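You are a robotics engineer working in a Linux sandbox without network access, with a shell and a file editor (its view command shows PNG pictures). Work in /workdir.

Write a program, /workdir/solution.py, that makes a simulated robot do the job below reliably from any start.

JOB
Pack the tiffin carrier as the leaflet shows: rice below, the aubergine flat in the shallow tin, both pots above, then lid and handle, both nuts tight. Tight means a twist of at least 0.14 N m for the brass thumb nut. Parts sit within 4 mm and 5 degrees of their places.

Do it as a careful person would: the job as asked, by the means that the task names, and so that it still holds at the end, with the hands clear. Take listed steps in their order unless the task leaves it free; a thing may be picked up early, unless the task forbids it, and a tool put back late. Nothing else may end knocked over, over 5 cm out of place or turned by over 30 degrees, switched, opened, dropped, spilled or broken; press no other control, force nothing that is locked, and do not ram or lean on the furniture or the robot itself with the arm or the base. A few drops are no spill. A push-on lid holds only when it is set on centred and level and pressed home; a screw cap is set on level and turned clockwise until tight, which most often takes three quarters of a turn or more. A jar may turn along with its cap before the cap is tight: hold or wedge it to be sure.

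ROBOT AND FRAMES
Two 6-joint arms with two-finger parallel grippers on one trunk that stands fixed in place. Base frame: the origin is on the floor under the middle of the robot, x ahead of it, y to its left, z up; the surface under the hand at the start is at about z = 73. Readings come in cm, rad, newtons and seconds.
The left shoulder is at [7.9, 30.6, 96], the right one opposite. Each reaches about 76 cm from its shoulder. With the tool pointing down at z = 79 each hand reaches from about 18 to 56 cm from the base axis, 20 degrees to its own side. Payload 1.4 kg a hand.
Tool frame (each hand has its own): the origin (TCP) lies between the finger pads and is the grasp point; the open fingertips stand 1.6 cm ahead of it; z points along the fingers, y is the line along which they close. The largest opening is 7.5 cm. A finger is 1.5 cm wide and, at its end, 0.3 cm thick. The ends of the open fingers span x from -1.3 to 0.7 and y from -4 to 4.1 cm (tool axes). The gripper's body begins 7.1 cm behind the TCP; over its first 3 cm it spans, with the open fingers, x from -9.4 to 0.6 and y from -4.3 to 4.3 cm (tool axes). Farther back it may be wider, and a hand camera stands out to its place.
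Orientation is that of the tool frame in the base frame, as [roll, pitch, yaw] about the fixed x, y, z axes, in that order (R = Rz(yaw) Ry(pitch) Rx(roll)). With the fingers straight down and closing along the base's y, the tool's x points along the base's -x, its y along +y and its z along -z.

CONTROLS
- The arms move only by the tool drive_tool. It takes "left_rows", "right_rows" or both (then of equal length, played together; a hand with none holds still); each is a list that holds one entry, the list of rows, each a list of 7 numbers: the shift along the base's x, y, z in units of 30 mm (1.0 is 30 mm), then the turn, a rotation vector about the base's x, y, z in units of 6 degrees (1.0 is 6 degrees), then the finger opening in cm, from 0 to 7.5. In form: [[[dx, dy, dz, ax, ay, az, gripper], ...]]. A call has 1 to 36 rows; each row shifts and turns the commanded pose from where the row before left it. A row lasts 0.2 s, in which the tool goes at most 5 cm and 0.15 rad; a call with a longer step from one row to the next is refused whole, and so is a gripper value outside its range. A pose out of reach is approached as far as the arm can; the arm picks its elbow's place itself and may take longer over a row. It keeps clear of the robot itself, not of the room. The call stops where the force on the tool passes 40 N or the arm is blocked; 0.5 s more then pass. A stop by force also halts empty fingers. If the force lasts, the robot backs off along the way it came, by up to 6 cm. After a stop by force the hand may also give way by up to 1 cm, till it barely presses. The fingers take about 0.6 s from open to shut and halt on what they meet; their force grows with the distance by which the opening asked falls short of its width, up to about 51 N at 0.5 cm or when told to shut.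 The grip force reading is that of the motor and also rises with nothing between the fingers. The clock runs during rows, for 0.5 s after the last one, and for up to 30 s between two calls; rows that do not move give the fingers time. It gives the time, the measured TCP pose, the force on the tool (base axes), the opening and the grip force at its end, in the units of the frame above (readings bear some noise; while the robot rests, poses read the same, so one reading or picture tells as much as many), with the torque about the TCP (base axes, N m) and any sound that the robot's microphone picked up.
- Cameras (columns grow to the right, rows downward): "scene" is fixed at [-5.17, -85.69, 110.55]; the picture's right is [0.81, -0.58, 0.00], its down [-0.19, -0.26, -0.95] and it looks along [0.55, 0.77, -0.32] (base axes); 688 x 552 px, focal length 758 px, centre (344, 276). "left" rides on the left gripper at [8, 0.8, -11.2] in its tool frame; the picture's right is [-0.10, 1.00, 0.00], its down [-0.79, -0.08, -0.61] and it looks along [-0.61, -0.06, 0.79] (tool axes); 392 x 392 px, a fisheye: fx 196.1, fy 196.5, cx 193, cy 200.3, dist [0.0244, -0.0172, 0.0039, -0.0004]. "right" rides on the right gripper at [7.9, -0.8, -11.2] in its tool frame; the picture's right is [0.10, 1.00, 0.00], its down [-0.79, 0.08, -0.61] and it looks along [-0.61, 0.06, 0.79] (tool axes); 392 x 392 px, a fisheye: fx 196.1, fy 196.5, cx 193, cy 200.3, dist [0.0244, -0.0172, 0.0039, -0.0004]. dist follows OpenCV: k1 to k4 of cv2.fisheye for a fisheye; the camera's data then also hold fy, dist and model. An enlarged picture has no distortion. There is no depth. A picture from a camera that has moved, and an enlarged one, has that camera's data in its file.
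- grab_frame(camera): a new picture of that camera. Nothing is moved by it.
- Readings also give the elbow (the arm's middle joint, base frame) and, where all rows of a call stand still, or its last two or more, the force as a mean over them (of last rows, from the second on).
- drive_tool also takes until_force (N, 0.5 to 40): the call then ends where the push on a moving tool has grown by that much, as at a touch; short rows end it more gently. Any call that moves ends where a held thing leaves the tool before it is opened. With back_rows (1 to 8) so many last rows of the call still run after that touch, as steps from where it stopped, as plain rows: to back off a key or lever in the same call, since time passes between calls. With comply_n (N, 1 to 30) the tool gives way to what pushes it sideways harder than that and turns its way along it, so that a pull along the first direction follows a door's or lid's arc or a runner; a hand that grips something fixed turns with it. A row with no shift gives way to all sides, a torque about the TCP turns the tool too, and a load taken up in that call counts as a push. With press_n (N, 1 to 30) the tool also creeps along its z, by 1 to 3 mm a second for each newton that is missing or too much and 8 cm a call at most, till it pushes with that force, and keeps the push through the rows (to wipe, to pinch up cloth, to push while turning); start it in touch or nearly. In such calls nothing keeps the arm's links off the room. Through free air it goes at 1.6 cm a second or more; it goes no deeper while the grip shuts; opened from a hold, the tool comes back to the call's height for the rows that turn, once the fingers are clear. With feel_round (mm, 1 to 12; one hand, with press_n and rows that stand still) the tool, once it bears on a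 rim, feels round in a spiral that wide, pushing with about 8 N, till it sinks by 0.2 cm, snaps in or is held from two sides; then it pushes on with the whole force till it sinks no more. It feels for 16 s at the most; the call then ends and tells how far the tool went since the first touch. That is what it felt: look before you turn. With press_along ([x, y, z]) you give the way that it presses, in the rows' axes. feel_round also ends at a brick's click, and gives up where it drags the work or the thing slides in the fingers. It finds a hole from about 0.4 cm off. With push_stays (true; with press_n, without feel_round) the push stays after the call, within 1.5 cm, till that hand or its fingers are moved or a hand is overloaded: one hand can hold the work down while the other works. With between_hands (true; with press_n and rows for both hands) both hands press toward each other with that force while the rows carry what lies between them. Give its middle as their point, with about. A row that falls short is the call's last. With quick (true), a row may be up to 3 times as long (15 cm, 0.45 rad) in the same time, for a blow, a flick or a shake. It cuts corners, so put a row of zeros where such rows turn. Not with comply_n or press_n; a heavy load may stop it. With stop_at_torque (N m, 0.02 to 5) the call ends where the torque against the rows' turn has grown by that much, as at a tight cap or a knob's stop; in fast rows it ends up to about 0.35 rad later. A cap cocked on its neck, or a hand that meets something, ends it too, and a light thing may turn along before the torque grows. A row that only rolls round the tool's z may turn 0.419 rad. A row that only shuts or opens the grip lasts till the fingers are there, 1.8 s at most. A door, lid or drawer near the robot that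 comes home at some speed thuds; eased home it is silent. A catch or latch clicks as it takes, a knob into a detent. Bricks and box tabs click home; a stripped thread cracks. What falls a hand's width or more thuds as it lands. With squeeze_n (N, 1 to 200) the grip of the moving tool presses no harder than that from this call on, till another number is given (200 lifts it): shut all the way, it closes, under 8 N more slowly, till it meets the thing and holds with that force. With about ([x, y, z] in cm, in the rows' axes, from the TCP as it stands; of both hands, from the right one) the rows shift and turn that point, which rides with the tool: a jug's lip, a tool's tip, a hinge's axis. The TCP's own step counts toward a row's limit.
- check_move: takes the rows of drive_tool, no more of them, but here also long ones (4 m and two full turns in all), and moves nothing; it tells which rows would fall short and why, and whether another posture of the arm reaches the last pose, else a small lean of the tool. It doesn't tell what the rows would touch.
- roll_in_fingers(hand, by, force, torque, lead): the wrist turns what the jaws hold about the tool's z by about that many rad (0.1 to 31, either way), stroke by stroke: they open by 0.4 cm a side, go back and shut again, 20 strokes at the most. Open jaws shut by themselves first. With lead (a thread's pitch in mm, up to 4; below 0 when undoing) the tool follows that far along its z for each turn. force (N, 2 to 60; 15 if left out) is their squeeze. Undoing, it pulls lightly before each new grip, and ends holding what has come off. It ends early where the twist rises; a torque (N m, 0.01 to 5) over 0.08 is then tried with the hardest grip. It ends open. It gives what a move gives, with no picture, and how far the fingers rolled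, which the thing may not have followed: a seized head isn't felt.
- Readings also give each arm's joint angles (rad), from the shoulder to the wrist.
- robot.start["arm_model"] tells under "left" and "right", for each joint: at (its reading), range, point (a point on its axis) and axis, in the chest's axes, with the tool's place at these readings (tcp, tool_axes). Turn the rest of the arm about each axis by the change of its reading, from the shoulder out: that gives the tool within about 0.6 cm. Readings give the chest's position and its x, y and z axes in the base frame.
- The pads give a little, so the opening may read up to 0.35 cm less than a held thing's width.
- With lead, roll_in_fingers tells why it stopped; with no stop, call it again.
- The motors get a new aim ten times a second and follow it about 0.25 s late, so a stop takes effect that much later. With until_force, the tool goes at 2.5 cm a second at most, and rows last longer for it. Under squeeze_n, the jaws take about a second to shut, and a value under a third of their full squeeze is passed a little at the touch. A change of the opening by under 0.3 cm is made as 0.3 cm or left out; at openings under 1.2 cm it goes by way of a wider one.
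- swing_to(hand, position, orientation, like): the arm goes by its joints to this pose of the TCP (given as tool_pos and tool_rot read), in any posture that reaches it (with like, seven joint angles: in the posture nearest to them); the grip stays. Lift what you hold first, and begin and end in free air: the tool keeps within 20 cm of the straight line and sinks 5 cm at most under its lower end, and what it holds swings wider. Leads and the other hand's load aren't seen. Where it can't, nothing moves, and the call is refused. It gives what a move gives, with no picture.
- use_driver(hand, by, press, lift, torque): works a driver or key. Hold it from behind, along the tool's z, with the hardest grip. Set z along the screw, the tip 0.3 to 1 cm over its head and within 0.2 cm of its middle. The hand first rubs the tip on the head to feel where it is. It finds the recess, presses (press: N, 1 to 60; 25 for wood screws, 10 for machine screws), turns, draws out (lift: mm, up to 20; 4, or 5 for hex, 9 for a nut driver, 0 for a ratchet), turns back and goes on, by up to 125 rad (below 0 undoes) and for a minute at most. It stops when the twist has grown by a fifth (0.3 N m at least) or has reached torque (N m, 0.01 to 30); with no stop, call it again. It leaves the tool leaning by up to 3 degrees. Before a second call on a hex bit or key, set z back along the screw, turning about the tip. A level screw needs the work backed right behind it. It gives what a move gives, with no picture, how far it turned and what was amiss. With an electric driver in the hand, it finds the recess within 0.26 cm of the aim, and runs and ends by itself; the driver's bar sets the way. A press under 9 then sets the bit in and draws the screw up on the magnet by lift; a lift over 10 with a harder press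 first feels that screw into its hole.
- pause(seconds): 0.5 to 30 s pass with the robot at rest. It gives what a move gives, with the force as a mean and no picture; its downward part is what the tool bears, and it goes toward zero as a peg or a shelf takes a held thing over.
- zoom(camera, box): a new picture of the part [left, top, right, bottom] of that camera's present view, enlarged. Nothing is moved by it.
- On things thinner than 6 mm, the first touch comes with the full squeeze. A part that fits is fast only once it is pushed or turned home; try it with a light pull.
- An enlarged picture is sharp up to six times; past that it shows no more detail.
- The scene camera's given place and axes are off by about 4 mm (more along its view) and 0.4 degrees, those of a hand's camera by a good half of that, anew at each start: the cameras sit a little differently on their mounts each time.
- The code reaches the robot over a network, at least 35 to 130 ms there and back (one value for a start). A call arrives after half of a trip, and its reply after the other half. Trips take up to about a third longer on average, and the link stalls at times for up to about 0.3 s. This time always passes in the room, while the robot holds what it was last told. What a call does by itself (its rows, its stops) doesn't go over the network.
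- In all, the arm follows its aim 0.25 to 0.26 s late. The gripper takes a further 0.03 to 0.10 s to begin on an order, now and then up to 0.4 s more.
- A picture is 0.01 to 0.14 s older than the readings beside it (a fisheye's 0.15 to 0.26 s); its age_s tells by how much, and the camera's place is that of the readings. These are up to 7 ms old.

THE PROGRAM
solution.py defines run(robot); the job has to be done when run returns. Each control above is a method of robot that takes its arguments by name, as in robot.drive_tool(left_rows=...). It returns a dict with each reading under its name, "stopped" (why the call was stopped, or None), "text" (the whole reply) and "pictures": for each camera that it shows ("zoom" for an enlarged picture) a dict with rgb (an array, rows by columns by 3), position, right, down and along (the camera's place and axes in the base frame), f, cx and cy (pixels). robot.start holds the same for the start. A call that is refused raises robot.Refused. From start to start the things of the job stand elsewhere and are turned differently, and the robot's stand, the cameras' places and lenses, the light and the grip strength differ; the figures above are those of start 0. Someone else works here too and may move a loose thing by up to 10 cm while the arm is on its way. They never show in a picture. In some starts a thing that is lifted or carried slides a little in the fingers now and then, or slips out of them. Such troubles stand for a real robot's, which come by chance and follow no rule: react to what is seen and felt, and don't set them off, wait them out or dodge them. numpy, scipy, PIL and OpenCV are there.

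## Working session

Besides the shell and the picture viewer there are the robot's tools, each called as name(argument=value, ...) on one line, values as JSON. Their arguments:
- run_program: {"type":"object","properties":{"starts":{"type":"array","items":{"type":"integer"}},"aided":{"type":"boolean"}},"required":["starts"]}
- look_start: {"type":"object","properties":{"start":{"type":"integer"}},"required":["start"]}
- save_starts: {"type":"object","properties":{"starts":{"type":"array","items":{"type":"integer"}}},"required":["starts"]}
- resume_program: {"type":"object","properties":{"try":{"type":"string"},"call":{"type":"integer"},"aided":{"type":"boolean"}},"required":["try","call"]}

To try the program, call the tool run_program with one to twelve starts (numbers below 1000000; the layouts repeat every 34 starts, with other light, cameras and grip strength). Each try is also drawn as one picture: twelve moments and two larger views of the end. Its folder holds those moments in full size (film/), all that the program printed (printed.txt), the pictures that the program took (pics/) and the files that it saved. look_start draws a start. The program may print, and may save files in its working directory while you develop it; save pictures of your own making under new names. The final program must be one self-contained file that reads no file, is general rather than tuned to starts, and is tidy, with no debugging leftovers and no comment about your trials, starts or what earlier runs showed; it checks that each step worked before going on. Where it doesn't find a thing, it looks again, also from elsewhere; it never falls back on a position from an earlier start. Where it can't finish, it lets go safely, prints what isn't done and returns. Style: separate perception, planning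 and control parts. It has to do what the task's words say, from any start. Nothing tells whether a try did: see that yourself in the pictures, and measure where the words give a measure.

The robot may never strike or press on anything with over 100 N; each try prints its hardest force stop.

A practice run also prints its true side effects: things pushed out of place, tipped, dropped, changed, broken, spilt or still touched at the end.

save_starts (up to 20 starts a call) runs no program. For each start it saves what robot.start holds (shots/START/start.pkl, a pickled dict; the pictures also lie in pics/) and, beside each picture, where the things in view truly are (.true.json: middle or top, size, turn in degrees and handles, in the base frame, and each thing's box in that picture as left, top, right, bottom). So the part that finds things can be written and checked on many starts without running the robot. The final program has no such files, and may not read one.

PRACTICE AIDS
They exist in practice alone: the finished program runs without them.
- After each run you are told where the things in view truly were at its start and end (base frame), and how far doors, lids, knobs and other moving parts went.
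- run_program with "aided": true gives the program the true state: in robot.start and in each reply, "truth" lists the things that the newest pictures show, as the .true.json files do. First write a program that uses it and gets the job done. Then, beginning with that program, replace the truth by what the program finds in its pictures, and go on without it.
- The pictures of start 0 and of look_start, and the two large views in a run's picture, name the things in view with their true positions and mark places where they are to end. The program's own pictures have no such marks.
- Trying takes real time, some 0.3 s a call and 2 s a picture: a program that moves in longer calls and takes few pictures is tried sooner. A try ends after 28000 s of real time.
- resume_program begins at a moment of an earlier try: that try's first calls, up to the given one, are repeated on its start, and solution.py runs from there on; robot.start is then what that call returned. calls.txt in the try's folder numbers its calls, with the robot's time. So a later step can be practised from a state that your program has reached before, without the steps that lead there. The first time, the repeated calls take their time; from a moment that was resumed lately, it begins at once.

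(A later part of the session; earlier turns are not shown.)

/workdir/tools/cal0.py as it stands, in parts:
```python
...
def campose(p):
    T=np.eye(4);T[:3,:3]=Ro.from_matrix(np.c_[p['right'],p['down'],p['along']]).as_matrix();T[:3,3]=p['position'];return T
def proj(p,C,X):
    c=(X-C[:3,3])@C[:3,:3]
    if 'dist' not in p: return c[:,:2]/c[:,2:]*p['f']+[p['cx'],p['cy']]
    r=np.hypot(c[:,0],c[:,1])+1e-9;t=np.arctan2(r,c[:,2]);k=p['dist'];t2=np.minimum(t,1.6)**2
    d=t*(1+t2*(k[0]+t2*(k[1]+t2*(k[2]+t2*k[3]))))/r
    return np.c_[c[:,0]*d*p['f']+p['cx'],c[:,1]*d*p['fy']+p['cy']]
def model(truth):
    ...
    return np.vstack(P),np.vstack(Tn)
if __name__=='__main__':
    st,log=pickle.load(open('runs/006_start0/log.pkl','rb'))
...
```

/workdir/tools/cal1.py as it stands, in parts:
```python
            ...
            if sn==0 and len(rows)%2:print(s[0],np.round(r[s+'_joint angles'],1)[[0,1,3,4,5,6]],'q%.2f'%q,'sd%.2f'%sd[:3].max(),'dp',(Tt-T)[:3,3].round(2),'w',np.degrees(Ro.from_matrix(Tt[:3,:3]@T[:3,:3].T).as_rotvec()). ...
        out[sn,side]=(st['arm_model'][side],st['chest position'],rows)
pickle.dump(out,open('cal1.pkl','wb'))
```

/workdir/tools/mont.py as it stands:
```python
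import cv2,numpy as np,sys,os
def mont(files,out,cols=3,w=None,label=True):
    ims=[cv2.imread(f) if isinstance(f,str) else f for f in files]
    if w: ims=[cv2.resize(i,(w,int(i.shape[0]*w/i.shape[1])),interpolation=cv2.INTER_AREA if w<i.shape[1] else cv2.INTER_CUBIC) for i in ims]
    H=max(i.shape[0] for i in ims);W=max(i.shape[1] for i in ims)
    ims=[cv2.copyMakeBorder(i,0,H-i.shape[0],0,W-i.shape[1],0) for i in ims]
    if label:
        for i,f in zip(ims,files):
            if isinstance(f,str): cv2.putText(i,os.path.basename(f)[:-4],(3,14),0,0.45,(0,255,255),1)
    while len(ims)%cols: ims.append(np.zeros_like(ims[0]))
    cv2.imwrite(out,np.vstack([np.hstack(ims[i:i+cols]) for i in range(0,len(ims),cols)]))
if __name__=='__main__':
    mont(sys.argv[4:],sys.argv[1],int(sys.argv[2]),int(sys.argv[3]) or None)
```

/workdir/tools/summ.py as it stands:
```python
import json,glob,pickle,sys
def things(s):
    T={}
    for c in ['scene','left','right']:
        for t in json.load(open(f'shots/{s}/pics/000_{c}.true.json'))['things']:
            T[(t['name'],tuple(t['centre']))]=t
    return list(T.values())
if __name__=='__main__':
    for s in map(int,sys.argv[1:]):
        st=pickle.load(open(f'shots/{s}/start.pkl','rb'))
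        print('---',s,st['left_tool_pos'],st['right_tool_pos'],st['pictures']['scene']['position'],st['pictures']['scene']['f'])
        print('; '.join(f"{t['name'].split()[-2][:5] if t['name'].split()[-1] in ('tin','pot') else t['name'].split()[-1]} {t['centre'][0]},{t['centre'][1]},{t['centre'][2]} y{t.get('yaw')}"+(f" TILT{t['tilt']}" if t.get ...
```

```bash
mkdir -p /workdir/src && cd /workdir && cat > src/10_geometry.py <<'E'
"""Packs the tiffin carrier as its leaflet shows.

Lengths are in cm, angles in rad, poses are 4 x 4 matrices in the base frame.
The file has five parts: geometry, the shapes of the things, perception,
planning and control; the steps of the job follow at the end.
"""
import itertools

import cv2
import numpy as np
from scipy.spatial import ConvexHull
from scipy.spatial.transform import Rotation

cv2.setNumThreads(1)

# =============================================================================
# Geometry
# =============================================================================

DEG = np.pi / 180
EX, EY, EZ = np.eye(3)


def unit(v):
    v = np.asarray(v, float)
    return v / (np.linalg.norm(v, axis=-1, keepdims=True) + 1e-12)


def wrap(angle):
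    return (angle + np.pi) % (2 * np.pi) - np.pi


def skew(v):
    return np.array([[0, -v[2], v[1]], [v[2], 0, -v[0]], [-v[1], v[0], 0.0]])


def rot(vector):
    return cv2.Rodrigues(np.asarray(vector, float))[0]


def rotvec(matrix):
    return Rotation.from_matrix(matrix).as_rotvec()


def pose(position=(0, 0, 0), rotation=None):
    result = np.eye(4)
    result[:3, 3] = position
    if rotation is not None:
        result[:3, :3] = rotation
    return result


def upright(x, y, z, yaw=0.0):
    return pose((x, y, z), rot(EZ * yaw))


def inverse(frame):
    return pose(-frame[:3, 3] @ frame[:3, :3], frame[:3, :3].T)


def carry(frame, points):
    """Takes points given in a frame into that frame's parent."""
    return np.asarray(points, float) @ frame[:3, :3].T + frame[:3, 3]


def twist(vector):
    """The pose for six numbers: a shift, then a rotation vector."""
    return pose(vector[:3], rot(vector[3:]))


def untwist(frame):
    return np.r_[frame[:3, 3], rotvec(frame[:3, :3])]


def adjoint(frame):
    """Takes a small twist given in a frame into that frame's parent."""
    result = np.zeros((6, 6))
    result[:3, :3] = result[3:, 3:] = frame[:3, :3]
    result[:3, 3:] = skew(frame[:3, 3]) @ frame[:3, :3]
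    return result


def raised(frame, height):
    return pose(frame[:3, 3] + EZ * height, frame[:3, :3])


def yaw_of(frame):
    return np.arctan2(frame[1, 0], frame[0, 0])


def tilt_of(frame):
    return np.arccos(np.clip(frame[2, 2], -1, 1))


def tipping(axis):
    """The shortest rotation that takes z to an axis."""
    axis = unit(axis)
    return rot(unit(np.cross(EZ, axis) + 1e-9 * EX) * np.arccos(np.clip(axis[2], -1, 1)))


def levelled(frame):
    return pose(frame[:3, 3], tipping(frame[:3, 2]).T @ frame[:3, :3])


def gap(first, second):
    """Distance and angle between two poses."""
    return (np.linalg.norm(second[:3, 3] - first[:3, 3]),
            np.linalg.norm(rotvec(second[:3, :3] @ first[:3, :3].T)))


def between(first, second, share):
    turn = rotvec(second[:3, :3] @ first[:3, :3].T)
    return pose(first[:3, 3] + share * (second[:3, 3] - first[:3, 3]),
                rot(share * turn) @ first[:3, :3])


class Tube:
    """A cylinder, with or without a bore, along the z axis of its own frame.

    `edges` names what a picture shows of it: T and B are the outer edges at
    the top and the bottom, t and b those of the bore, S the two flanks.
    """

    def __init__(self, radius, bottom, top, edges='', bore=0.0, frame=None):
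        self.radius, self.bottom, self.top = radius, bottom, top
        self.edges, self.bore = edges, bore
        self.frame = np.eye(4) if frame is None else frame
        self.inverse = inverse(self.frame)

    def outline(self, eye):
        """Curves seen from a point, each as (points, tangents)."""
        curves = []
        for letter in self.edges.replace('S', ''):
            radius = self.radius if letter.isupper() else self.bore
            height = self.top if letter in 'Tt' else self.bottom
            angle = np.linspace(0, 2 * np.pi, int(28 * radius ** 0.6), endpoint=False)
            ring = np.c_[np.cos(angle), np.sin(angle), 0 * angle]
            curves.append((radius * ring + EZ * height, np.cross(EZ, ring)))
        eye = carry(self.inverse, eye)
        reach = np.hypot(eye[0], eye[1])
        if 'S' in self.edges and reach > 1.2 * self.radius:
            count = max(3, int(4 * (self.top - self.bottom) ** 0.7))
            heights = self.bottom + (np.arange(count) + 0.5) / count * (self.top - self.bottom)
            for sign in (1, -1):
                angle = np.arctan2(eye[1], eye[0]) + sign * np.arccos(self.radius / reach)
                flank = self.radius * np.array([np.cos(angle), np.sin(angle), 0])
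                curves.append((flank + np.outer(heights, EZ), np.tile(EZ, (count, 1))))
        return [(carry(self.frame, p), t @ self.frame[:3, :3].T) for p, t in curves]

    def hides(self, eye, points, margin):
        """Which lines of sight pass through the tube, grown by a margin."""
        start = carry(self.inverse, points)
        ray = carry(self.inverse, eye) - start + 1e-9
        ends = (np.array([[self.bottom - margin], [self.top + margin]]) - start[:, 2]) / ray[:, 2]
        a = (ray[:, :2] ** 2).sum(1)
        b = (ray[:, :2] * start[:, :2]).sum(1)
        c = (start[:, :2] ** 2).sum(1)
        root = np.sqrt(np.maximum(b * b - a * (c - (self.radius + margin) ** 2), 0))
        enter = np.maximum(np.maximum(ends.min(0), (-b - root) / a), 0)
        leave = np.minimum(np.minimum(ends.max(0), (-b + root) / a), 1)
        widest = np.maximum((a * enter + 2 * b) * enter, (a * leave + 2 * b) * leave) + c
        return (enter < leave) & (widest > max(self.bore - margin, 0) ** 2)

    def distance(self, points):
        points = carry(self.inverse, points)
        radius = np.hypot(points[..., 0], points[..., 1])
        across = np.maximum(radius - self.radius, self.bore - radius if self.bore else -np.inf)
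        along = np.maximum(points[..., 2] - self.top, self.bottom - points[..., 2])
        return np.hypot(across.clip(0), along.clip(0)) + np.maximum(across, along).clip(max=0)


class Hull:
    """A convex solid; `border` is a chain of points along its visible edges."""

    def __init__(self, corners, border=()):
        self.corners = np.array(corners, float)
        self.planes = np.unique(ConvexHull(self.corners).equations.round(6), axis=0)
        self.border = np.array(border, float)

    def outline(self, eye):
        curves = []
        for start, end in zip(self.border[:-1], self.border[1:]):
            count = max(3, int(4 * np.linalg.norm(end - start) ** 0.7))
            points = start + np.outer((np.arange(count) + 0.5) / count, end - start)
            curves.append((points, np.tile(unit(end - start), (count, 1))))
        return curves

    def hides(self, eye, points, margin):
        outside = points @ self.planes[:, :3].T + self.planes[:, 3] - margin
        slope = (eye - points) @ self.planes[:, :3].T + 1e-9
        crossing = -outside / slope
        enter = np.where(slope < 0, crossing, 0).max(1).clip(0)
        leave = np.where(slope > 0, crossing, 1).min(1).clip(max=1)
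        return enter < leave

    def distance(self, points):
        return (points @ self.planes[:, :3].T + self.planes[:, 3]).max(-1)


def box(xs, ys, zs, border=()):
    return Hull(list(itertools.product(xs, ys, zs)), border)


E
cat > tools/meas.py <<'E'
import sys,json;sys.path.insert(0,'tools')
from cal0 import *
def load(f):
    p=json.load(open(f.replace('.png','.json')));p['rgb']=cv2.imread(f)[...,::-1].copy();return p
def ortho(p,o,ex,ey,w,h,s):
    """picture resampled on plane o+ex*u+ey*v, grid lines each 0.5cm"""
    u=np.arange(w[0],w[1],1/s);v=np.arange(h[1],h[0],-1/s);U,V=np.meshgrid(u,v)
    X=np.array(o)+U.reshape(-1,1)*ex+V.reshape(-1,1)*ey;q=proj(p,campose(p),X).reshape(*U.shape,2).astype('f')-.5
    return cv2.remap(p['rgb'][...,::-1].copy(),q[...,0],q[...,1],cv2.INTER_CUBIC)
if __name__=='__main__':
    R='runs/003_start0/pics/'
    fe=load(R+'020_right.png');sc=load('shots/0/pics/000_scene.png')
    for n,b in [(19,fe),(14,fe),(15,fe),(16,fe),(18,fe),(1,sc),(8,sc)]:
        z=load(R+'%03d_zoom.png'%n);H,W=z['rgb'].shape[:2]
        U,V=np.meshgrid(np.arange(W)+.5,np.arange(H)+.5);X=np.c_[(U.ravel()-z['cx'])/z['f'],(V.ravel()-z['cy'])/z['f'],np.ones(U.size)]
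        q=proj(b,np.eye(4),X).reshape(H,W,2).astype('f')-.5
        a=cv2.remap(b['rgb'],q[...,0],q[...,1],cv2.INTER_CUBIC).mean(2).astype('f');k=z['f']/b['f']
        c=cv2.GaussianBlur(z['rgb'].mean(2).astype('f'),(0,0),max(k*.7,.3))
        M=np.eye(2,3,dtype='f');cc,M=cv2.findTransformECC(c,a,M,cv2.MOTION_AFFINE)
        print(n,round(k,2),round(cc,3),M[:,:2].round(4).tolist(),'shift in base px',((M@[W/2,H/2,1]-[W/2,H/2])/k).round(2))
    import glob
    for s in range(0,34,3):
        st=pickle.load(open(f'shots/{s}/start.pkl','rb'));p=st['pictures']['right'];q=st['pictures']['left']
        M=np.linalg.inv(pose(st,'right'))@campose(p)
        print(s,st['chest position'],p['rgb'].shape,p['f'],p['cx'],p['cy'],p.get('dist'),q['f'],M[:3,3].round(1),M[:3,2].round(2))
E
timeout 100 python3 tools/meas.py
```

```text
19 1.61 0.987 [[1.003000020980835, -0.0026000000070780516], [0.0012000000569969416, 1.0003000497817993]] shift in base px [-0.04 -0.14]
14 1.96 0.984 [[1.0020999908447266, -0.0010999999940395355], [-9.999999747378752e-05, 1.0012999773025513]] shift in base px [ 0.09 -0.14]
15 3.98 0.99 [[1.0018999576568604, -0.0066999997943639755], [0.017500000074505806, 1.007599949836731]] shift in base px [0.3  0.03]
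16 4.66 0.976 [[1.0044000148773193, 9.999999747378752e-05], [0.00430000014603138, 0.9954000115394592]] shift in base px [-0.22 -0.19]
18 0.47 0.647 [[0.9715999960899353, -0.020500000566244125], [-0.0003000000142492354, 0.9980999827384949]] shift in base px [-0.42 -0.25]
1 4.91 0.919 [[0.9998999834060669, -0.0], [-9.999999747378752e-05, 1.0002000331878662]] shift in base px [ 0. -0.]
8 3.25 0.969 [[0.9998999834060669, 0.00039999998989515007], [0.000699999975040555, 1.0003000497817993]] shift in base px [ 0.05 -0.01]
0 [-0.02, -0.01, 96.01] (392, 392, 3) 196.1 193.0 200.3 [ 0.0244 -0.0172  0.0039 -0.0004] 196.1 [  8.   -0.8 -11.2] [-0.61  0.06  0.79]
3 [-0.02, 0.0, 95.99] (392, 392, 3) 196.1 193.0 200.3 [ 0.0244 -0.0172  0.0039 -0.0004] 196.1 [  8.   -0.8 -11.2] [-0.61  0.06  0.79]
6 [-0.01, -0.01, 96.0] (392, 392, 3) 196.1 193.0 200.3 [ 0.0244 -0.0172  0.0039 -0.0004] 196.1 [  7.9  -0.8 -11.2] [-0.61  0.06  0.79]
9 [0.01, 0.0, 96.01] (392, 392, 3) 196.1 193.0 200.3 [ 0.0244 -0.0172  0.0039 -0.0004] 196.1 [  7.9  -0.8 -11.2] [-0.61  0.06  0.79]
12 [-0.01, -0.01, 96.0] (392, 392, 3) 196.1 193.0 200.3 [ 0.0244 -0.0172  0.0039 -0.0004] 196.1 [  7.9  -0.7 -11.2] [-0.61  0.06  0.79]
15 [0.01, 0.0, 96.0] (392, 392, 3) 196.1 193.0 200.3 [ 0.0244 -0.0172  0.0039 -0.0004] 196.1 [  8.   -0.8 -11.2] [-0.61  0.06  0.79]
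18 [0.01, -0.02, 96.0] (392, 392, 3) 196.1 193.0 200.3 [ 0.0244 -0.0172  0.0039 -0.0004] 196.1 [  8.   -0.8 -11.2] [-0.61  0.06  0.79]
21 [-0.01, 0.0, 96.01] (392, 392, 3) 196.1 193.0 200.3 [ 0.0244 -0.0172  0.0039 -0.0004] 196.1 [  7.9  -0.8 -11.2] [-0.61  0.06  0.79]
24 [-0.0, -0.01, 96.0] (392, 392, 3) 196.1 193.0 200.3 [ 0.0244 -0.0172  0.0039 -0.0004] 196.1 [  8.   -0.7 -11.2] [-0.61  0.06  0.79]
27 [-0.0, -0.01, 96.01] (392, 392, 3) 196.1 193.0 200.3 [ 0.0244 -0.0172  0.0039 -0.0004] 196.1 [  7.9  -0.8 -11.2] [-0.61  0.06  0.79]
30 [0.01, -0.01, 96.0] (392, 392, 3) 196.1 193.0 200.3 [ 0.0244 -0.0172  0.0039 -0.0004] 196.1 [  7.9  -0.8 -11.2] [-0.61  0.06  0.79]
33 [-0.01, 0.0, 95.99] (392, 392, 3) 196.1 193.0 200.3 [ 0.0244 -0.0172  0.0039 -0.0004] 196.1 [  8.   -0.8 -11.2] [-0.61  0.06  0.79]
```

```bash
cd /workdir
cat > src/40_kinematics.py <<'E'
# =============================================================================
# Planning: reach
# =============================================================================

DOWN = np.diag([-1.0, 1.0, -1.0])
SIDES = {'left': 1, 'right': -1}
JOINTS = [0, 1, 3, 4, 5, 6]


def hand_pose(position, yaw=0.0, lean=0.0):
    """Fingers down; yaw turns the hand, lean tips the fingers away from the camera."""
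    return pose(position, rot(EZ * yaw) @ DOWN @ rot(-EY * lean))


class Linkage:
    """The joints of one arm, solved in closed form from the tool's pose."""

    def __init__(self, model, chest):
        points = np.array(model['point'])[JOINTS] + chest
        axes = np.array(model['axis'])[JOINTS]
        tool = pose(np.add(model['tcp'], chest), np.array(model['tool_axes']).T)
        wrist = points[5] + axes[5] * ((points[4] - points[5]) @ axes[5])
        self.base = np.r_[points[0, :2], points[1, 2]]
        self.links = np.linalg.norm(np.diff([self.base, *points[1:4], wrist], axis=0), axis=1)
        self.wrist = carry(inverse(tool), wrist)
        angles, own_axes, _ = self.solve(tool)
        sign = np.sign((own_axes * axes).sum(1))[:, None]
        travel = np.array(model['range'])[JOINTS] - np.array(model['at'])[JOINTS, None]
        self.limits = np.sort(angles[:, None] + sign * travel)
        self.limits[2, 0] = max(self.limits[2, 0], 0.25)  # keeps the elbow bent

    def solve(self, tool):
        """Angle, axis and a point of each joint, for one pose or many."""
        offset, upper, fore, last = self.links
        x, z = tool[..., :3, 0], tool[..., :3, 2]
        wrist = tool[..., :3, 3] + tool[..., :3, :3] @ self.wrist
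        out = unit((wrist - self.base) * [1, 1, 0])
        pitch = np.cross(EZ, out)
        link = unit(z - pitch * (z * pitch).sum(-1, keepdims=True))
        swivel = np.cross(pitch, link)
        shoulder, knuckle = self.base + offset * out, wrist - last * link
        ahead, up = ((knuckle - shoulder) * out).sum(-1), (knuckle - shoulder)[..., 2]
        cosine = (ahead ** 2 + up ** 2 - upper ** 2 - fore ** 2) / (2 * upper * fore)
        bend = np.arccos(np.clip(cosine, -1, 1))
        lift = np.arctan2(ahead, up) - np.arctan2(fore * np.sin(bend), upper + fore * np.cos(bend))
        slope = np.arctan2((link * out).sum(-1), link[..., 2]) % (2 * np.pi)
        elbow = shoulder + upper * (out * np.sin(lift)[..., None] + EZ * np.cos(lift)[..., None])
        angles = [np.arctan2(out[..., 1], out[..., 0]), lift, bend, slope - lift - bend,
                  np.arctan2((np.cross(link, z) * swivel).sum(-1), (link * z).sum(-1)),
                  np.arctan2((np.cross(swivel, x) * z).sum(-1), (swivel * x).sum(-1))]
        return (np.stack(angles, -1),
                np.stack([EZ + 0 * z, pitch, pitch, pitch, swivel, z], -2),
                np.stack([self.base + 0 * z, shoulder, elbow, knuckle, wrist, wrist], -2))

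    def room(self, tool):
        """The least angle that any joint has left; below zero the pose is out of reach."""
        angles = self.solve(tool)[0]
        return np.minimum(angles - self.limits[:, 0], self.limits[:, 1] - angles).min(-1)


E
cat > /tmp/probe.py <<'E'
import pickle,threading,os
def run(robot):
    w=threading.Timer(900,lambda:os._exit(3));w.daemon=True;w.start()
    st={'r':robot.start}; log=[]
    K={s:Linkage(robot.start['arm_model'][s],robot.start['chest position']) for s in SIDES}
    truth={(t['name'],tuple(t['centre'])):t for t in robot.start['truth']}
    def cur(s): r=st['r'];return pose(r[s+'_tool_pos'],Rotation.from_euler('xyz',r[s+'_tool_rot']).as_matrix())
    def go(s,Ts,g):
        C=cur(s);rows=[]
        for T in Ts:
            d=T[:3,3]-C[:3,3];w=rotvec(T[:3,:3]@C[:3,:3].T)
            n=int(max(np.linalg.norm(d)/3.5,np.linalg.norm(w)/0.145))+1
            rows+=[list(d/n/3)+list(np.degrees(w)/n/6)+[g]]*n;C=T
        rows+=[[0]*6+[g]]*2
        for i in range(0,len(rows),36):
            st['r']=robot.drive_tool(**{s+'_rows':[rows[i:i+36]]})
            if st['r']['stopped']: print(st['r']['stopped'])
    def snap(s,tag,box=None,cam=None):
        a=robot.grab_frame(camera=s) if box is None else robot.zoom(camera=cam or s,box=[float(b) for b in box])
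        for t in a.get('truth',[]): truth[(t['name'],tuple(t['centre']))]=t
        log.append((s,tag,{k:v for k,v in st['r'].items() if k not in('pictures','text','truth')},list(a['pictures'].values())[0]))
        return log[-1][3]
    def boxof(p,X,rad):
        c=np.array([p['right'],p['down'],p['along']])@(np.array(X)-p['position']);r=np.hypot(c[0],c[1])
        u=c[:2]/r*(np.arctan2(r,c[2]) if 'dist' in p else r/c[2])*p['f']+[p['cx'],p['cy']];h=rad/np.linalg.norm(c)*p['f']
        return np.clip(np.r_[u-h,u+h],0,list(p['rgb'].shape[1::-1])*2).round()
    for s,g in SIDES.items(): go(s,[raised(cur(s),1),hand_pose([27,40*g,100],0,10*DEG)],0.)
    for s,g in SIDES.items():
        for p,yaw,lean in [((27,40,100),0,10),((48,36,97),0,15),((36,30,97),75,0),((30,12,100),0,10),((42,12,97),-85,5)]:
            go(s,[hand_pose(np.array(p)*[1,g,1],yaw*g*DEG,lean*DEG)],0.);snap(s,'survey')
        snap(s,'shut',[160,140,225,205])
        board=[t for t in truth.values() if 'frame' in t['name']][0]['centre']
        th=[t for t in list(truth.values()) if any(k in t['name'] for k in ({'left':['rice','shallow','round','frame'],'right':['deep','pot','nut','lid','bar','frame']}[s]))]
        for t in sorted(th,key=lambda t:g*t['centre'][1]):
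            c=np.array(t['centre']);top=t['foot_top_z'][1];big=t['size'][0]>10
            az=np.arctan2(c[1]-30*g,c[0]-6);e=np.array([np.cos(az),np.sin(az),0]);D=np.hypot(c[1]-30*g,c[0]-6)
            yaw=az if c[0]>31 else (-g*90*DEG if -g*az>-.3 else g*90*DEG)
            p=np.r_[c[:2],top+(6 if big else 5)]
            if 'tin' in t['name'] or 'frame' in t['name']: yaw=-g*90*DEG;p=p-[6.2,0,0]
            for lean in range(0,45,5):
                T=hand_pose(p,yaw,lean*DEG)
                if K[s].room(T)>.08:break
            else: continue
            H=hand_pose(np.r_[(K[s].base+e*np.clip(D,24,38))[:2],97],yaw,lean*DEG)
            go(s,[H,T],7.5 if not big else 2.);pic=snap(s,t['name'])
            b=boxof(pic,c,max(t['size'])/2+1.6)
            if min(b[2]-b[0],b[3]-b[1])>10: snap(s,t['name'],b)
            if max(t['size'])>15:
                for k in(1,-1):
                    a=t['yaw']*DEG;b=boxof(pic,[c[0]+k*7.4*np.cos(a),c[1]+k*7.4*np.sin(a),top if 'bar' not in t['name'] else 74.5],3.2)
                    if min(b[2]-b[0],b[3]-b[1])>10: snap(s,t['name'],b)
            go(s,[H],2.)
        go(s,[hand_pose([30,36*g,100],0,0)],7.5)
        snap(s,'open',[120,135,265,280])
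    pickle.dump((robot.start,list(truth.values()),log),open('log.pkl','wb'))
E
cat src/10_geometry.py src/40_kinematics.py /tmp/probe.py > solution.py
cat > tools/mock.py <<'E'
import pickle,json,sys,os,numpy as np
sys.path.insert(0,'/workdir');sys.path.insert(0,'/workdir/tools')
import solution as S
from summ import things
from scipy.spatial.transform import Rotation as Ro
class Mock:
    def __init__(s,n):
        s.start=pickle.load(open(f'shots/{n}/start.pkl','rb'));s.start['truth']=things(n);s.r=dict(s.start);s.n=0;s.p=0;s.room=9
        s.K={k:S.Linkage(s.start['arm_model'][k],s.start['chest position']) for k in S.SIDES}
    def drive_tool(s,**k):
        for side in('left','right'):
            if side+'_rows' in k:
                T=S.pose(s.r[side+'_tool_pos'],Ro.from_euler('xyz',s.r[side+'_tool_rot']).as_matrix());rows=k[side+'_rows'][0];s.n+=len(rows)
                for r in rows:T[:3,3]+=np.array(r[:3])*3;T[:3,:3]=Ro.from_rotvec(np.radians(r[3:6])*6).as_matrix()@T[:3,:3];s.room=min(s.room,s.K[side].room(T))
                s.r=dict(s.r);s.r[side+'_tool_pos']=T[:3,3];s.r[side+'_tool_rot']=Ro.from_matrix(T[:3,:3]).as_euler('xyz')
        return s.r
    def grab_frame(s,camera,box=0):s.p+=1;return {'pictures':{camera:s.start['pictures'][camera]}}
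    zoom=grab_frame
os.chdir('/tmp')
for n in map(int,sys.argv[1:]):
    m=Mock(n);S.run(m);print(n,'ok',m.n*0.2,m.p,m.room)
print(m.K['left'].limits.round(2).tolist(),m.K['right'].links,m.K['right'].wrist,S.hand_pose((0,0,0),0,.3)[:3,2])
E
timeout 100 python3 tools/mock.py 8 14 15 17 20
```

```text
8 ok 85.4 54 -1.0550027134221018
14 ok 83.60000000000001 54 -0.007970466367869466
15 ok 76.60000000000001 50 0.06147737011484944
17 ok 78.2 54 0.0614552613096746
20 ok 78.2 53 0.06145884441219862
[[-3.02, 2.58], [-1.54, 2.06], [0.25, 2.81], [-1.3, 1.78], [-1.54, 1.54], [-2.06, 2.06]] [ 1.99902476 26.39876133 25.22179415  7.39469784] [-4.39587461e+00 -7.84501708e-03 -1.66268491e+01] [ 0.29552021  0.         -0.95533649]
```

run_program(starts=[8,14,17,20], aided=true)

```text
start 8: the program ran to its end; ended at 114 s after 102 calls; force stops 0; side effects: none; picture: runs/007_start8/film.png
truly, at the start (base frame, cm): tiffin frame middle [46.3, 8.0, 82.8], turned -90.0 degrees; rice tin middle [51.8, 28.5, 76.6], turned -90.0 degrees; shallow tin middle [34.8, 26.5, 75.7], turned -90.0 degrees; deep tin middle [51.8, -12.0, 76.6], turned -90.0 degrees; golden aubergine round middle [25.7, 42.1, 75.6], turned -54.0 degrees; golden aubergine round middle [37.8, 42.1, 75.6], turned 10.0 degrees; golden aubergine round middle [57.9, 10.7, 75.0], turned -170.0 degrees; dal pot middle [53.5, -31.8, 75.7], turned -85.0 degrees; chutney pot middle [35.9, -23.9, 75.9], turned -46.0 degrees; tiffin lid middle [32.1, -10.0, 75.5], turned 5.0 degrees; handle bar middle [25.3, 15.9, 76.7], turned -87.0 degrees; brass thumb nut middle [39.2, -33.3, 74.3], turned 11.0 degrees; brass thumb nut middle [27.8, -29.4, 75.0], turned -40.0 degrees; long platter middle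 [37.8, 42.2, 74.5], turned -90.0 degrees; green styling board middle [41.3, 8.0, 73.6], turned -90.0 degrees; red towel middle [57.1, 57.8, 75.5], its own corners [[66.4, 50.6, 73.1], [55.7, 59.8, 73.1], [52.1, 51.2, 73.1], [65.2, 62.2, 73.1]], 21% lying open
truly, at the end (base frame, cm): tiffin frame middle [46.3, 8.1, 82.8], turned -90.0 degrees; rice tin middle [51.8, 28.5, 76.6], turned -90.0 degrees; shallow tin middle [34.8, 26.5, 75.7], turned -90.0 degrees; deep tin middle [51.8, -12.0, 76.6], turned -90.0 degrees; golden aubergine round middle [25.7, 42.1, 75.6], turned -54.0 degrees; golden aubergine round middle [37.8, 42.1, 75.6], turned 10.0 degrees; golden aubergine round middle [57.9, 10.7, 75.0], turned -170.0 degrees; dal pot middle [53.5, -31.8, 75.7], turned -85.0 degrees; chutney pot middle [35.9, -23.9, 75.9], turned -46.0 degrees; tiffin lid middle [32.1, -10.0, 75.5], turned 5.0 degrees; handle bar middle [25.3, 15.9, 76.7], turned -87.0 degrees; brass thumb nut middle [39.2, -33.3, 74.3], turned 11.0 degrees; brass thumb nut middle [27.8, -29.4, 75.0], turned -40.0 degrees; long platter middle [37.8, 42.2, 74.5], turned -90.0 degrees; green styling board middle [41.3, 8.0, 73.6], turned -90.0 degrees; red towel middle [57.1, 57.8, 75.5], its own corners [[66.4, 50.6, 73.1], [55.7, 59.8, 73.1], [52.1, 51.2, 73.1], [65.2, 62.2, 73.1]], 21% lying open

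start 14: the program ran to its end; ended at 113 s after 96 calls; force stops 0; side effects: none; picture: runs/007_start14/film.png
truly, at the start (base frame, cm): tiffin frame middle [41.1, 7.2, 82.8], turned -89.0 degrees; rice tin middle [46.3, 27.8, 76.6], turned -89.0 degrees; shallow tin middle [29.3, 25.5, 75.7], turned -89.0 degrees; deep tin middle [46.1, -9.3, 76.6], turned 180.0 degrees; golden aubergine round middle [30.5, 47.4, 74.7], turned -35.0 degrees; golden aubergine round middle [19.0, 32.6, 75.0], turned 0.0 degrees; golden aubergine round middle [48.1, 40.1, 75.0], turned -88.0 degrees; dal pot middle [45.5, -22.1, 75.9], turned -78.0 degrees; chutney pot middle [19.7, -29.8, 75.9], turned -174.0 degrees; tiffin lid middle [29.3, -10.5, 75.5], turned -89.0 degrees; handle bar middle [25.6, 7.0, 76.7], turned -89.0 degrees; brass thumb nut middle [38.3, -27.0, 75.0], turned -172.0 degrees; brass thumb nut middle [41.7, -32.9, 74.0], turned 113.0 degrees; green styling board middle [36.1, 7.1, 73.6], turned -89.0 degrees; long platter middle [32.1, 41.3, 74.5], turned -89.0 degrees
truly, at the end (base frame, cm): tiffin frame middle [41.1, 7.2, 82.8], turned -89.0 degrees; rice tin middle [46.3, 27.8, 76.6], turned -89.0 degrees; shallow tin middle [29.3, 25.5, 75.7], turned -89.0 degrees; deep tin middle [46.1, -9.3, 76.6], turned 180.0 degrees; golden aubergine round middle [30.5, 47.4, 74.7], turned -35.0 degrees; golden aubergine round middle [19.0, 32.6, 75.0], turned 0.0 degrees; golden aubergine round middle [48.1, 40.1, 75.0], turned -88.0 degrees; dal pot middle [45.5, -22.1, 75.9], turned -78.0 degrees; chutney pot middle [19.7, -29.8, 75.9], turned -174.0 degrees; tiffin lid middle [29.3, -10.5, 75.5], turned -89.0 degrees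; handle bar middle [25.6, 7.0, 76.7], turned -89.0 degrees; brass thumb nut middle [38.3, -27.0, 75.0], turned -172.0 degrees; brass thumb nut middle [41.7, -32.9, 74.0], turned 113.0 degrees; long platter middle [32.1, 41.3, 74.5], turned -89.0 degrees; green styling board middle [36.1, 7.1, 73.6], turned -89.0 degrees; red towel middle [52.1, 57.8, 75.5], its own corners [[61.4, 50.6, 73.1], [50.7, 59.8, 73.1], [47.1, 51.2, 73.1], [60.1, 62.3, 73.1]], 21% lying open
stopped in row 11 (left hand): the arm was blocked (arm near the robot's body); the commanded pose is now the measured one
stopped in row 17 (right hand): the arm was blocked (arm near the robot's body); the commanded pose is now the measured one

start 17: the program ran to its end; ended at 114 s after 96 calls; force stops 0; side effects: none; picture: runs/007_start17/film.png
truly, at the start (base frame, cm): tiffin frame middle [46.3, 3.0, 82.8], turned -90.0 degrees; rice tin middle [51.8, 23.5, 76.6], turned -90.0 degrees; shallow tin middle [32.9, 23.4, 75.7], turned 13.0 degrees; deep tin middle [51.8, -17.0, 76.6], turned -90.0 degrees; golden aubergine round middle [27.9, 40.2, 75.6], turned -135.0 degrees; golden aubergine round middle [36.1, 37.0, 75.6], turned -64.0 degrees; golden aubergine round middle [45.9, 37.2, 75.6], turned 110.0 degrees; dal pot middle [61.3, -31.2, 75.6], turned -151.0 degrees; chutney pot middle [39.2, -36.9, 75.6], turned -60.0 degrees; tiffin lid middle [28.7, -19.3, 75.5], turned -82.0 degrees; handle bar middle [32.7, 1.7, 76.7], turned 105.0 degrees; brass thumb nut middle [28.5, -29.5, 75.0], turned 109.0 degrees; brass thumb nut middle [47.1, -37.0, 74.1], turned 162.0 degrees; long platter middle [37.8, 37.2, 74.5], turned -90.0 degrees; green styling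 board middle [41.3, 3.0, 73.6], turned -90.0 degrees; red towel middle [57.1, 52.8, 75.5], its own corners [[66.4, 45.6, 73.1], [55.7, 54.8, 73.1], [52.1, 46.2, 73.1], [65.2, 57.2, 73.1]], 21% lying open
truly, at the end (base frame, cm): tiffin frame middle [46.3, 3.0, 82.8], turned -90.0 degrees; rice tin middle [51.8, 23.5, 76.6], turned -90.0 degrees; shallow tin middle [32.9, 23.4, 75.7], turned 13.0 degrees; deep tin middle [51.8, -17.0, 76.6], turned -90.0 degrees; golden aubergine round middle [27.9, 40.2, 75.6], turned -135.0 degrees; golden aubergine round middle [36.1, 37.0, 75.6], turned -64.0 degrees; golden aubergine round middle [45.9, 37.2, 75.6], turned 110.0 degrees; dal pot middle [61.3, -31.2, 75.6], turned -151.0 degrees; chutney pot middle [39.2, -36.9, 75.6], turned -60.0 degrees; tiffin lid middle [28.7, -19.3, 75.5], turned -82.0 degrees; handle bar middle [32.7, 1.7, 76.7], turned 105.0 degrees; brass thumb nut middle [28.5, -29.5, 75.0], turned 109.0 degrees; brass thumb nut middle [47.1, -37.0, 74.1], turned 162.0 degrees; long platter middle [37.8, 37.2, 74.5], turned -90.0 degrees; red towel middle [57.1, 52.8, 75.5], its own corners [[66.4, 45.6, 73.1], [55.7, 54.8, 73.1], [52.1, 46.2, 73.1], [65.2, 57.2, 73.1]], 21% lying open; green styling board middle [41.3, 3.0, 73.6], turned -90.0 degrees

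start 20: the program ran to its end; ended at 109 s after 96 calls; force stops 0; side effects: none; picture: runs/007_start20/film.png
truly, at the start (base frame, cm): tiffin frame middle [46.3, -2.0, 82.8], turned -90.0 degrees; rice tin middle [51.8, 18.5, 76.6], turned -90.0 degrees; shallow tin middle [34.8, 16.5, 75.7], turned -90.0 degrees; deep tin middle [51.8, -22.0, 76.6], turned -90.0 degrees; golden aubergine round middle [24.8, 38.9, 74.5], turned -168.0 degrees; golden aubergine round middle [36.6, 37.2, 75.1], turned 132.0 degrees; golden aubergine round middle [48.9, 31.8, 75.6], turned 175.0 degrees; dal pot middle [53.8, -44.8, 74.7], turned 44.0 degrees; chutney pot middle [45.7, -35.9, 75.9], turned 157.0 degrees; tiffin lid middle [34.3, -19.5, 75.5], turned -90.0 degrees; handle bar middle [30.8, -2.0, 76.7], turned -90.0 degrees; brass thumb nut middle [42.5, -42.3, 73.9], turned 1.0 degrees; brass thumb nut middle [25.8, -31.5, 75.0], turned 33.0 degrees; long platter middle [37.8, 32.2, 74.5], turned -90.0 degrees; green styling board middle [41.3, -2.0, 73.6], turned -90.0 degrees; red towel middle [57.1, 47.8, 75.5], its own corners [[66.4, 40.6, 73.1], [55.7, 49.8, 73.1], [52.1, 41.2, 73.1], [65.2, 52.2, 73.1]], 21% lying open
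truly, at the end (base frame, cm): tiffin frame middle [46.3, -2.0, 82.8], turned -90.0 degrees; rice tin middle [51.8, 18.5, 76.6], turned -90.0 degrees; shallow tin middle [34.8, 16.5, 75.7], turned -90.0 degrees; deep tin middle [51.8, -22.0, 76.6], turned -90.0 degrees; golden aubergine round middle [24.8, 38.9, 74.5], turned -168.0 degrees; golden aubergine round middle [36.6, 37.2, 75.1], turned 132.0 degrees; golden aubergine round middle [48.9, 31.8, 75.6], turned 175.0 degrees; dal pot middle [53.8, -44.8, 74.7], turned 44.0 degrees; chutney pot middle [45.7, -35.9, 75.9], turned 157.0 degrees; tiffin lid middle [34.3, -19.5, 75.5], turned -90.0 degrees; handle bar middle [30.8, -2.0, 76.7], turned -90.0 degrees; brass thumb nut middle [42.5, -42.3, 73.9], turned 1.0 degrees; brass thumb nut middle [25.8, -31.5, 75.0], turned 33.0 degrees; long platter middle [37.8, 32.2, 74.5], turned -90.0 degrees; red towel middle [57.1, 47.8, 75.5], its own corners [[66.4, 40.6, 73.1], [55.7, 49.8, 73.1], [52.1, 41.2, 73.1], [65.2, 52.2, 73.1]], 21% lying open; green styling board middle [41.3, -2.0, 73.6], turned -90.0 degrees
```

```bash
cd /workdir; python3 - <<'E'
import sys;sys.path.insert(0,'tools')
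from mont import mont
import pickle
st,tr,log=pickle.load(open('runs/007_start17/log.pkl','rb'))
mont([p['rgb'][...,::-1].copy() for s,t,r,p in log if 'dist' not in p],'pics/m.jpg',7,280)
E
```

```text
(no output)
```

View /workdir/pics/m.jpg

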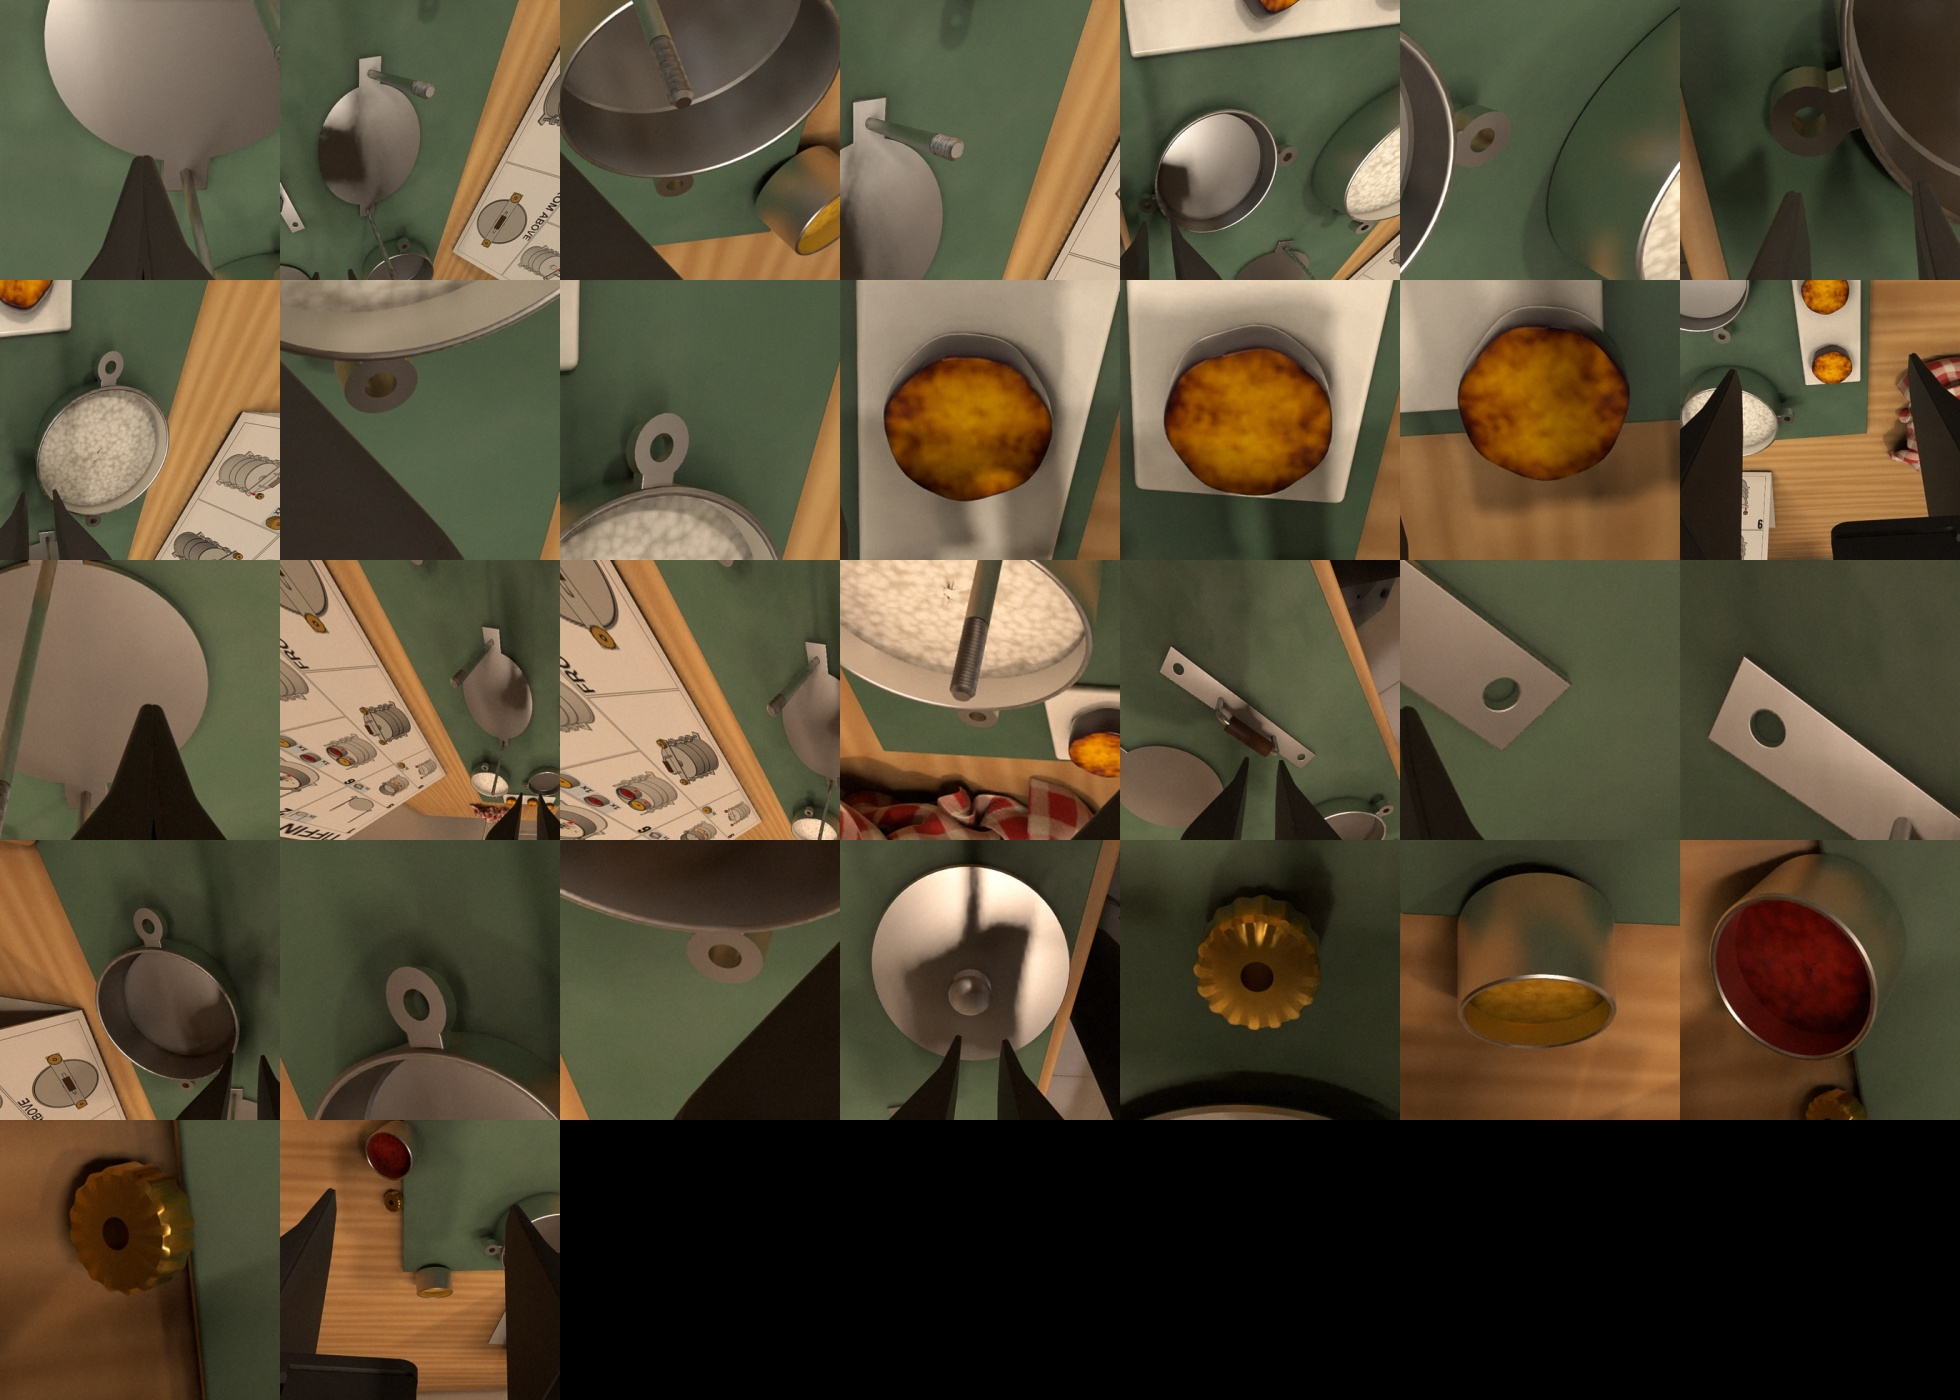

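```bash
cd /workdir
python3 - <<'E'
import sys;sys.path.insert(0,'tools')
from meas import *
out=[]
def grid(im,w,h,s,st=1):
    im=im.copy()
    for u in np.arange(np.ceil(w[0]/st)*st,w[1],st): x=int((u-w[0])*s);cv2.line(im,(x,0),(x,im.shape[0]),(0,160,160) if u else (0,0,255),1);cv2.putText(im,'%d'%u,(x+2,10),0,.35,(0,0,255))
    for v in np.arange(np.ceil(h[0]/st)*st,h[1],st): y=int((h[1]-v)*s);cv2.line(im,(0,y),(im.shape[1],y),(0,160,160) if v else (0,0,255),1);cv2.putText(im,'%d'%v,(0,y-2),0,.35,(0,0,255))
    return im
A=[];B=[]
for s in range(34):
    st=pickle.load(open(f'shots/{s}/start.pkl','rb'))
    for side in('left','right'):
        p=dict(st['pictures'][side]);T=pose(st,side);R=T[:3,:3];o=T[:3,3]
        for g in(1,-1):
            A.append(ortho(p,o+R[:,1]*3.75*g,R[:,0],-R[:,2],(-6,2),(-3,7),45))
            B.append(ortho(p,o+R[:,0]*.6,R[:,1]*g,-R[:,2],(1,9),(-3,7),45))
f=lambda L:np.clip(np.mean(L,0)*2,0,255).astype('u1')
out+=[grid(f(A),(-6,2),(-3,7),45),grid(f(B),(1,9),(-3,7),45)]
st=pickle.load(open('shots/0/start.pkl','rb'));T=pose(st,'right');R=T[:3,:3]
p=load('runs/004_start0/pics/001_zoom.png');p['rgb']=(np.sqrt(p['rgb']/255)*255).astype('u1')
out.append(grid(ortho(p,T[:3,3]-R[:,1]*4.6,R[:,0],-R[:,2],(-12,3),(-3,12),30),(-12,3),(-3,12),30))
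p=load('runs/004_start0/pics/097_zoom.png');p['rgb']=(np.sqrt(p['rgb']/255)*255).astype('u1')
out.append(grid(ortho(p,[30.83,-30.53,89.81],R[:,0],-R[:,2],(-15,13),(-1,27),16),(-15,13),(-1,27),16,2))
# stand: triangulate by overlaying top views at several heights
E3=np.eye(3)
for z in (84,88):
    L=[ortho(load(f'shots/{s}/pics/000_scene.png'),[0,0,z],-E3[1],E3[0],(-55,55),(-25,30),4) for s in(22,19)]
    out.append(np.vstack([grid((np.sqrt(l/255)*255).astype('u1'),(-55,55),(-25,30),4,10) for l in L]))
mont(out,'pics/m.jpg',3)
E
```

```text
(no output)
```

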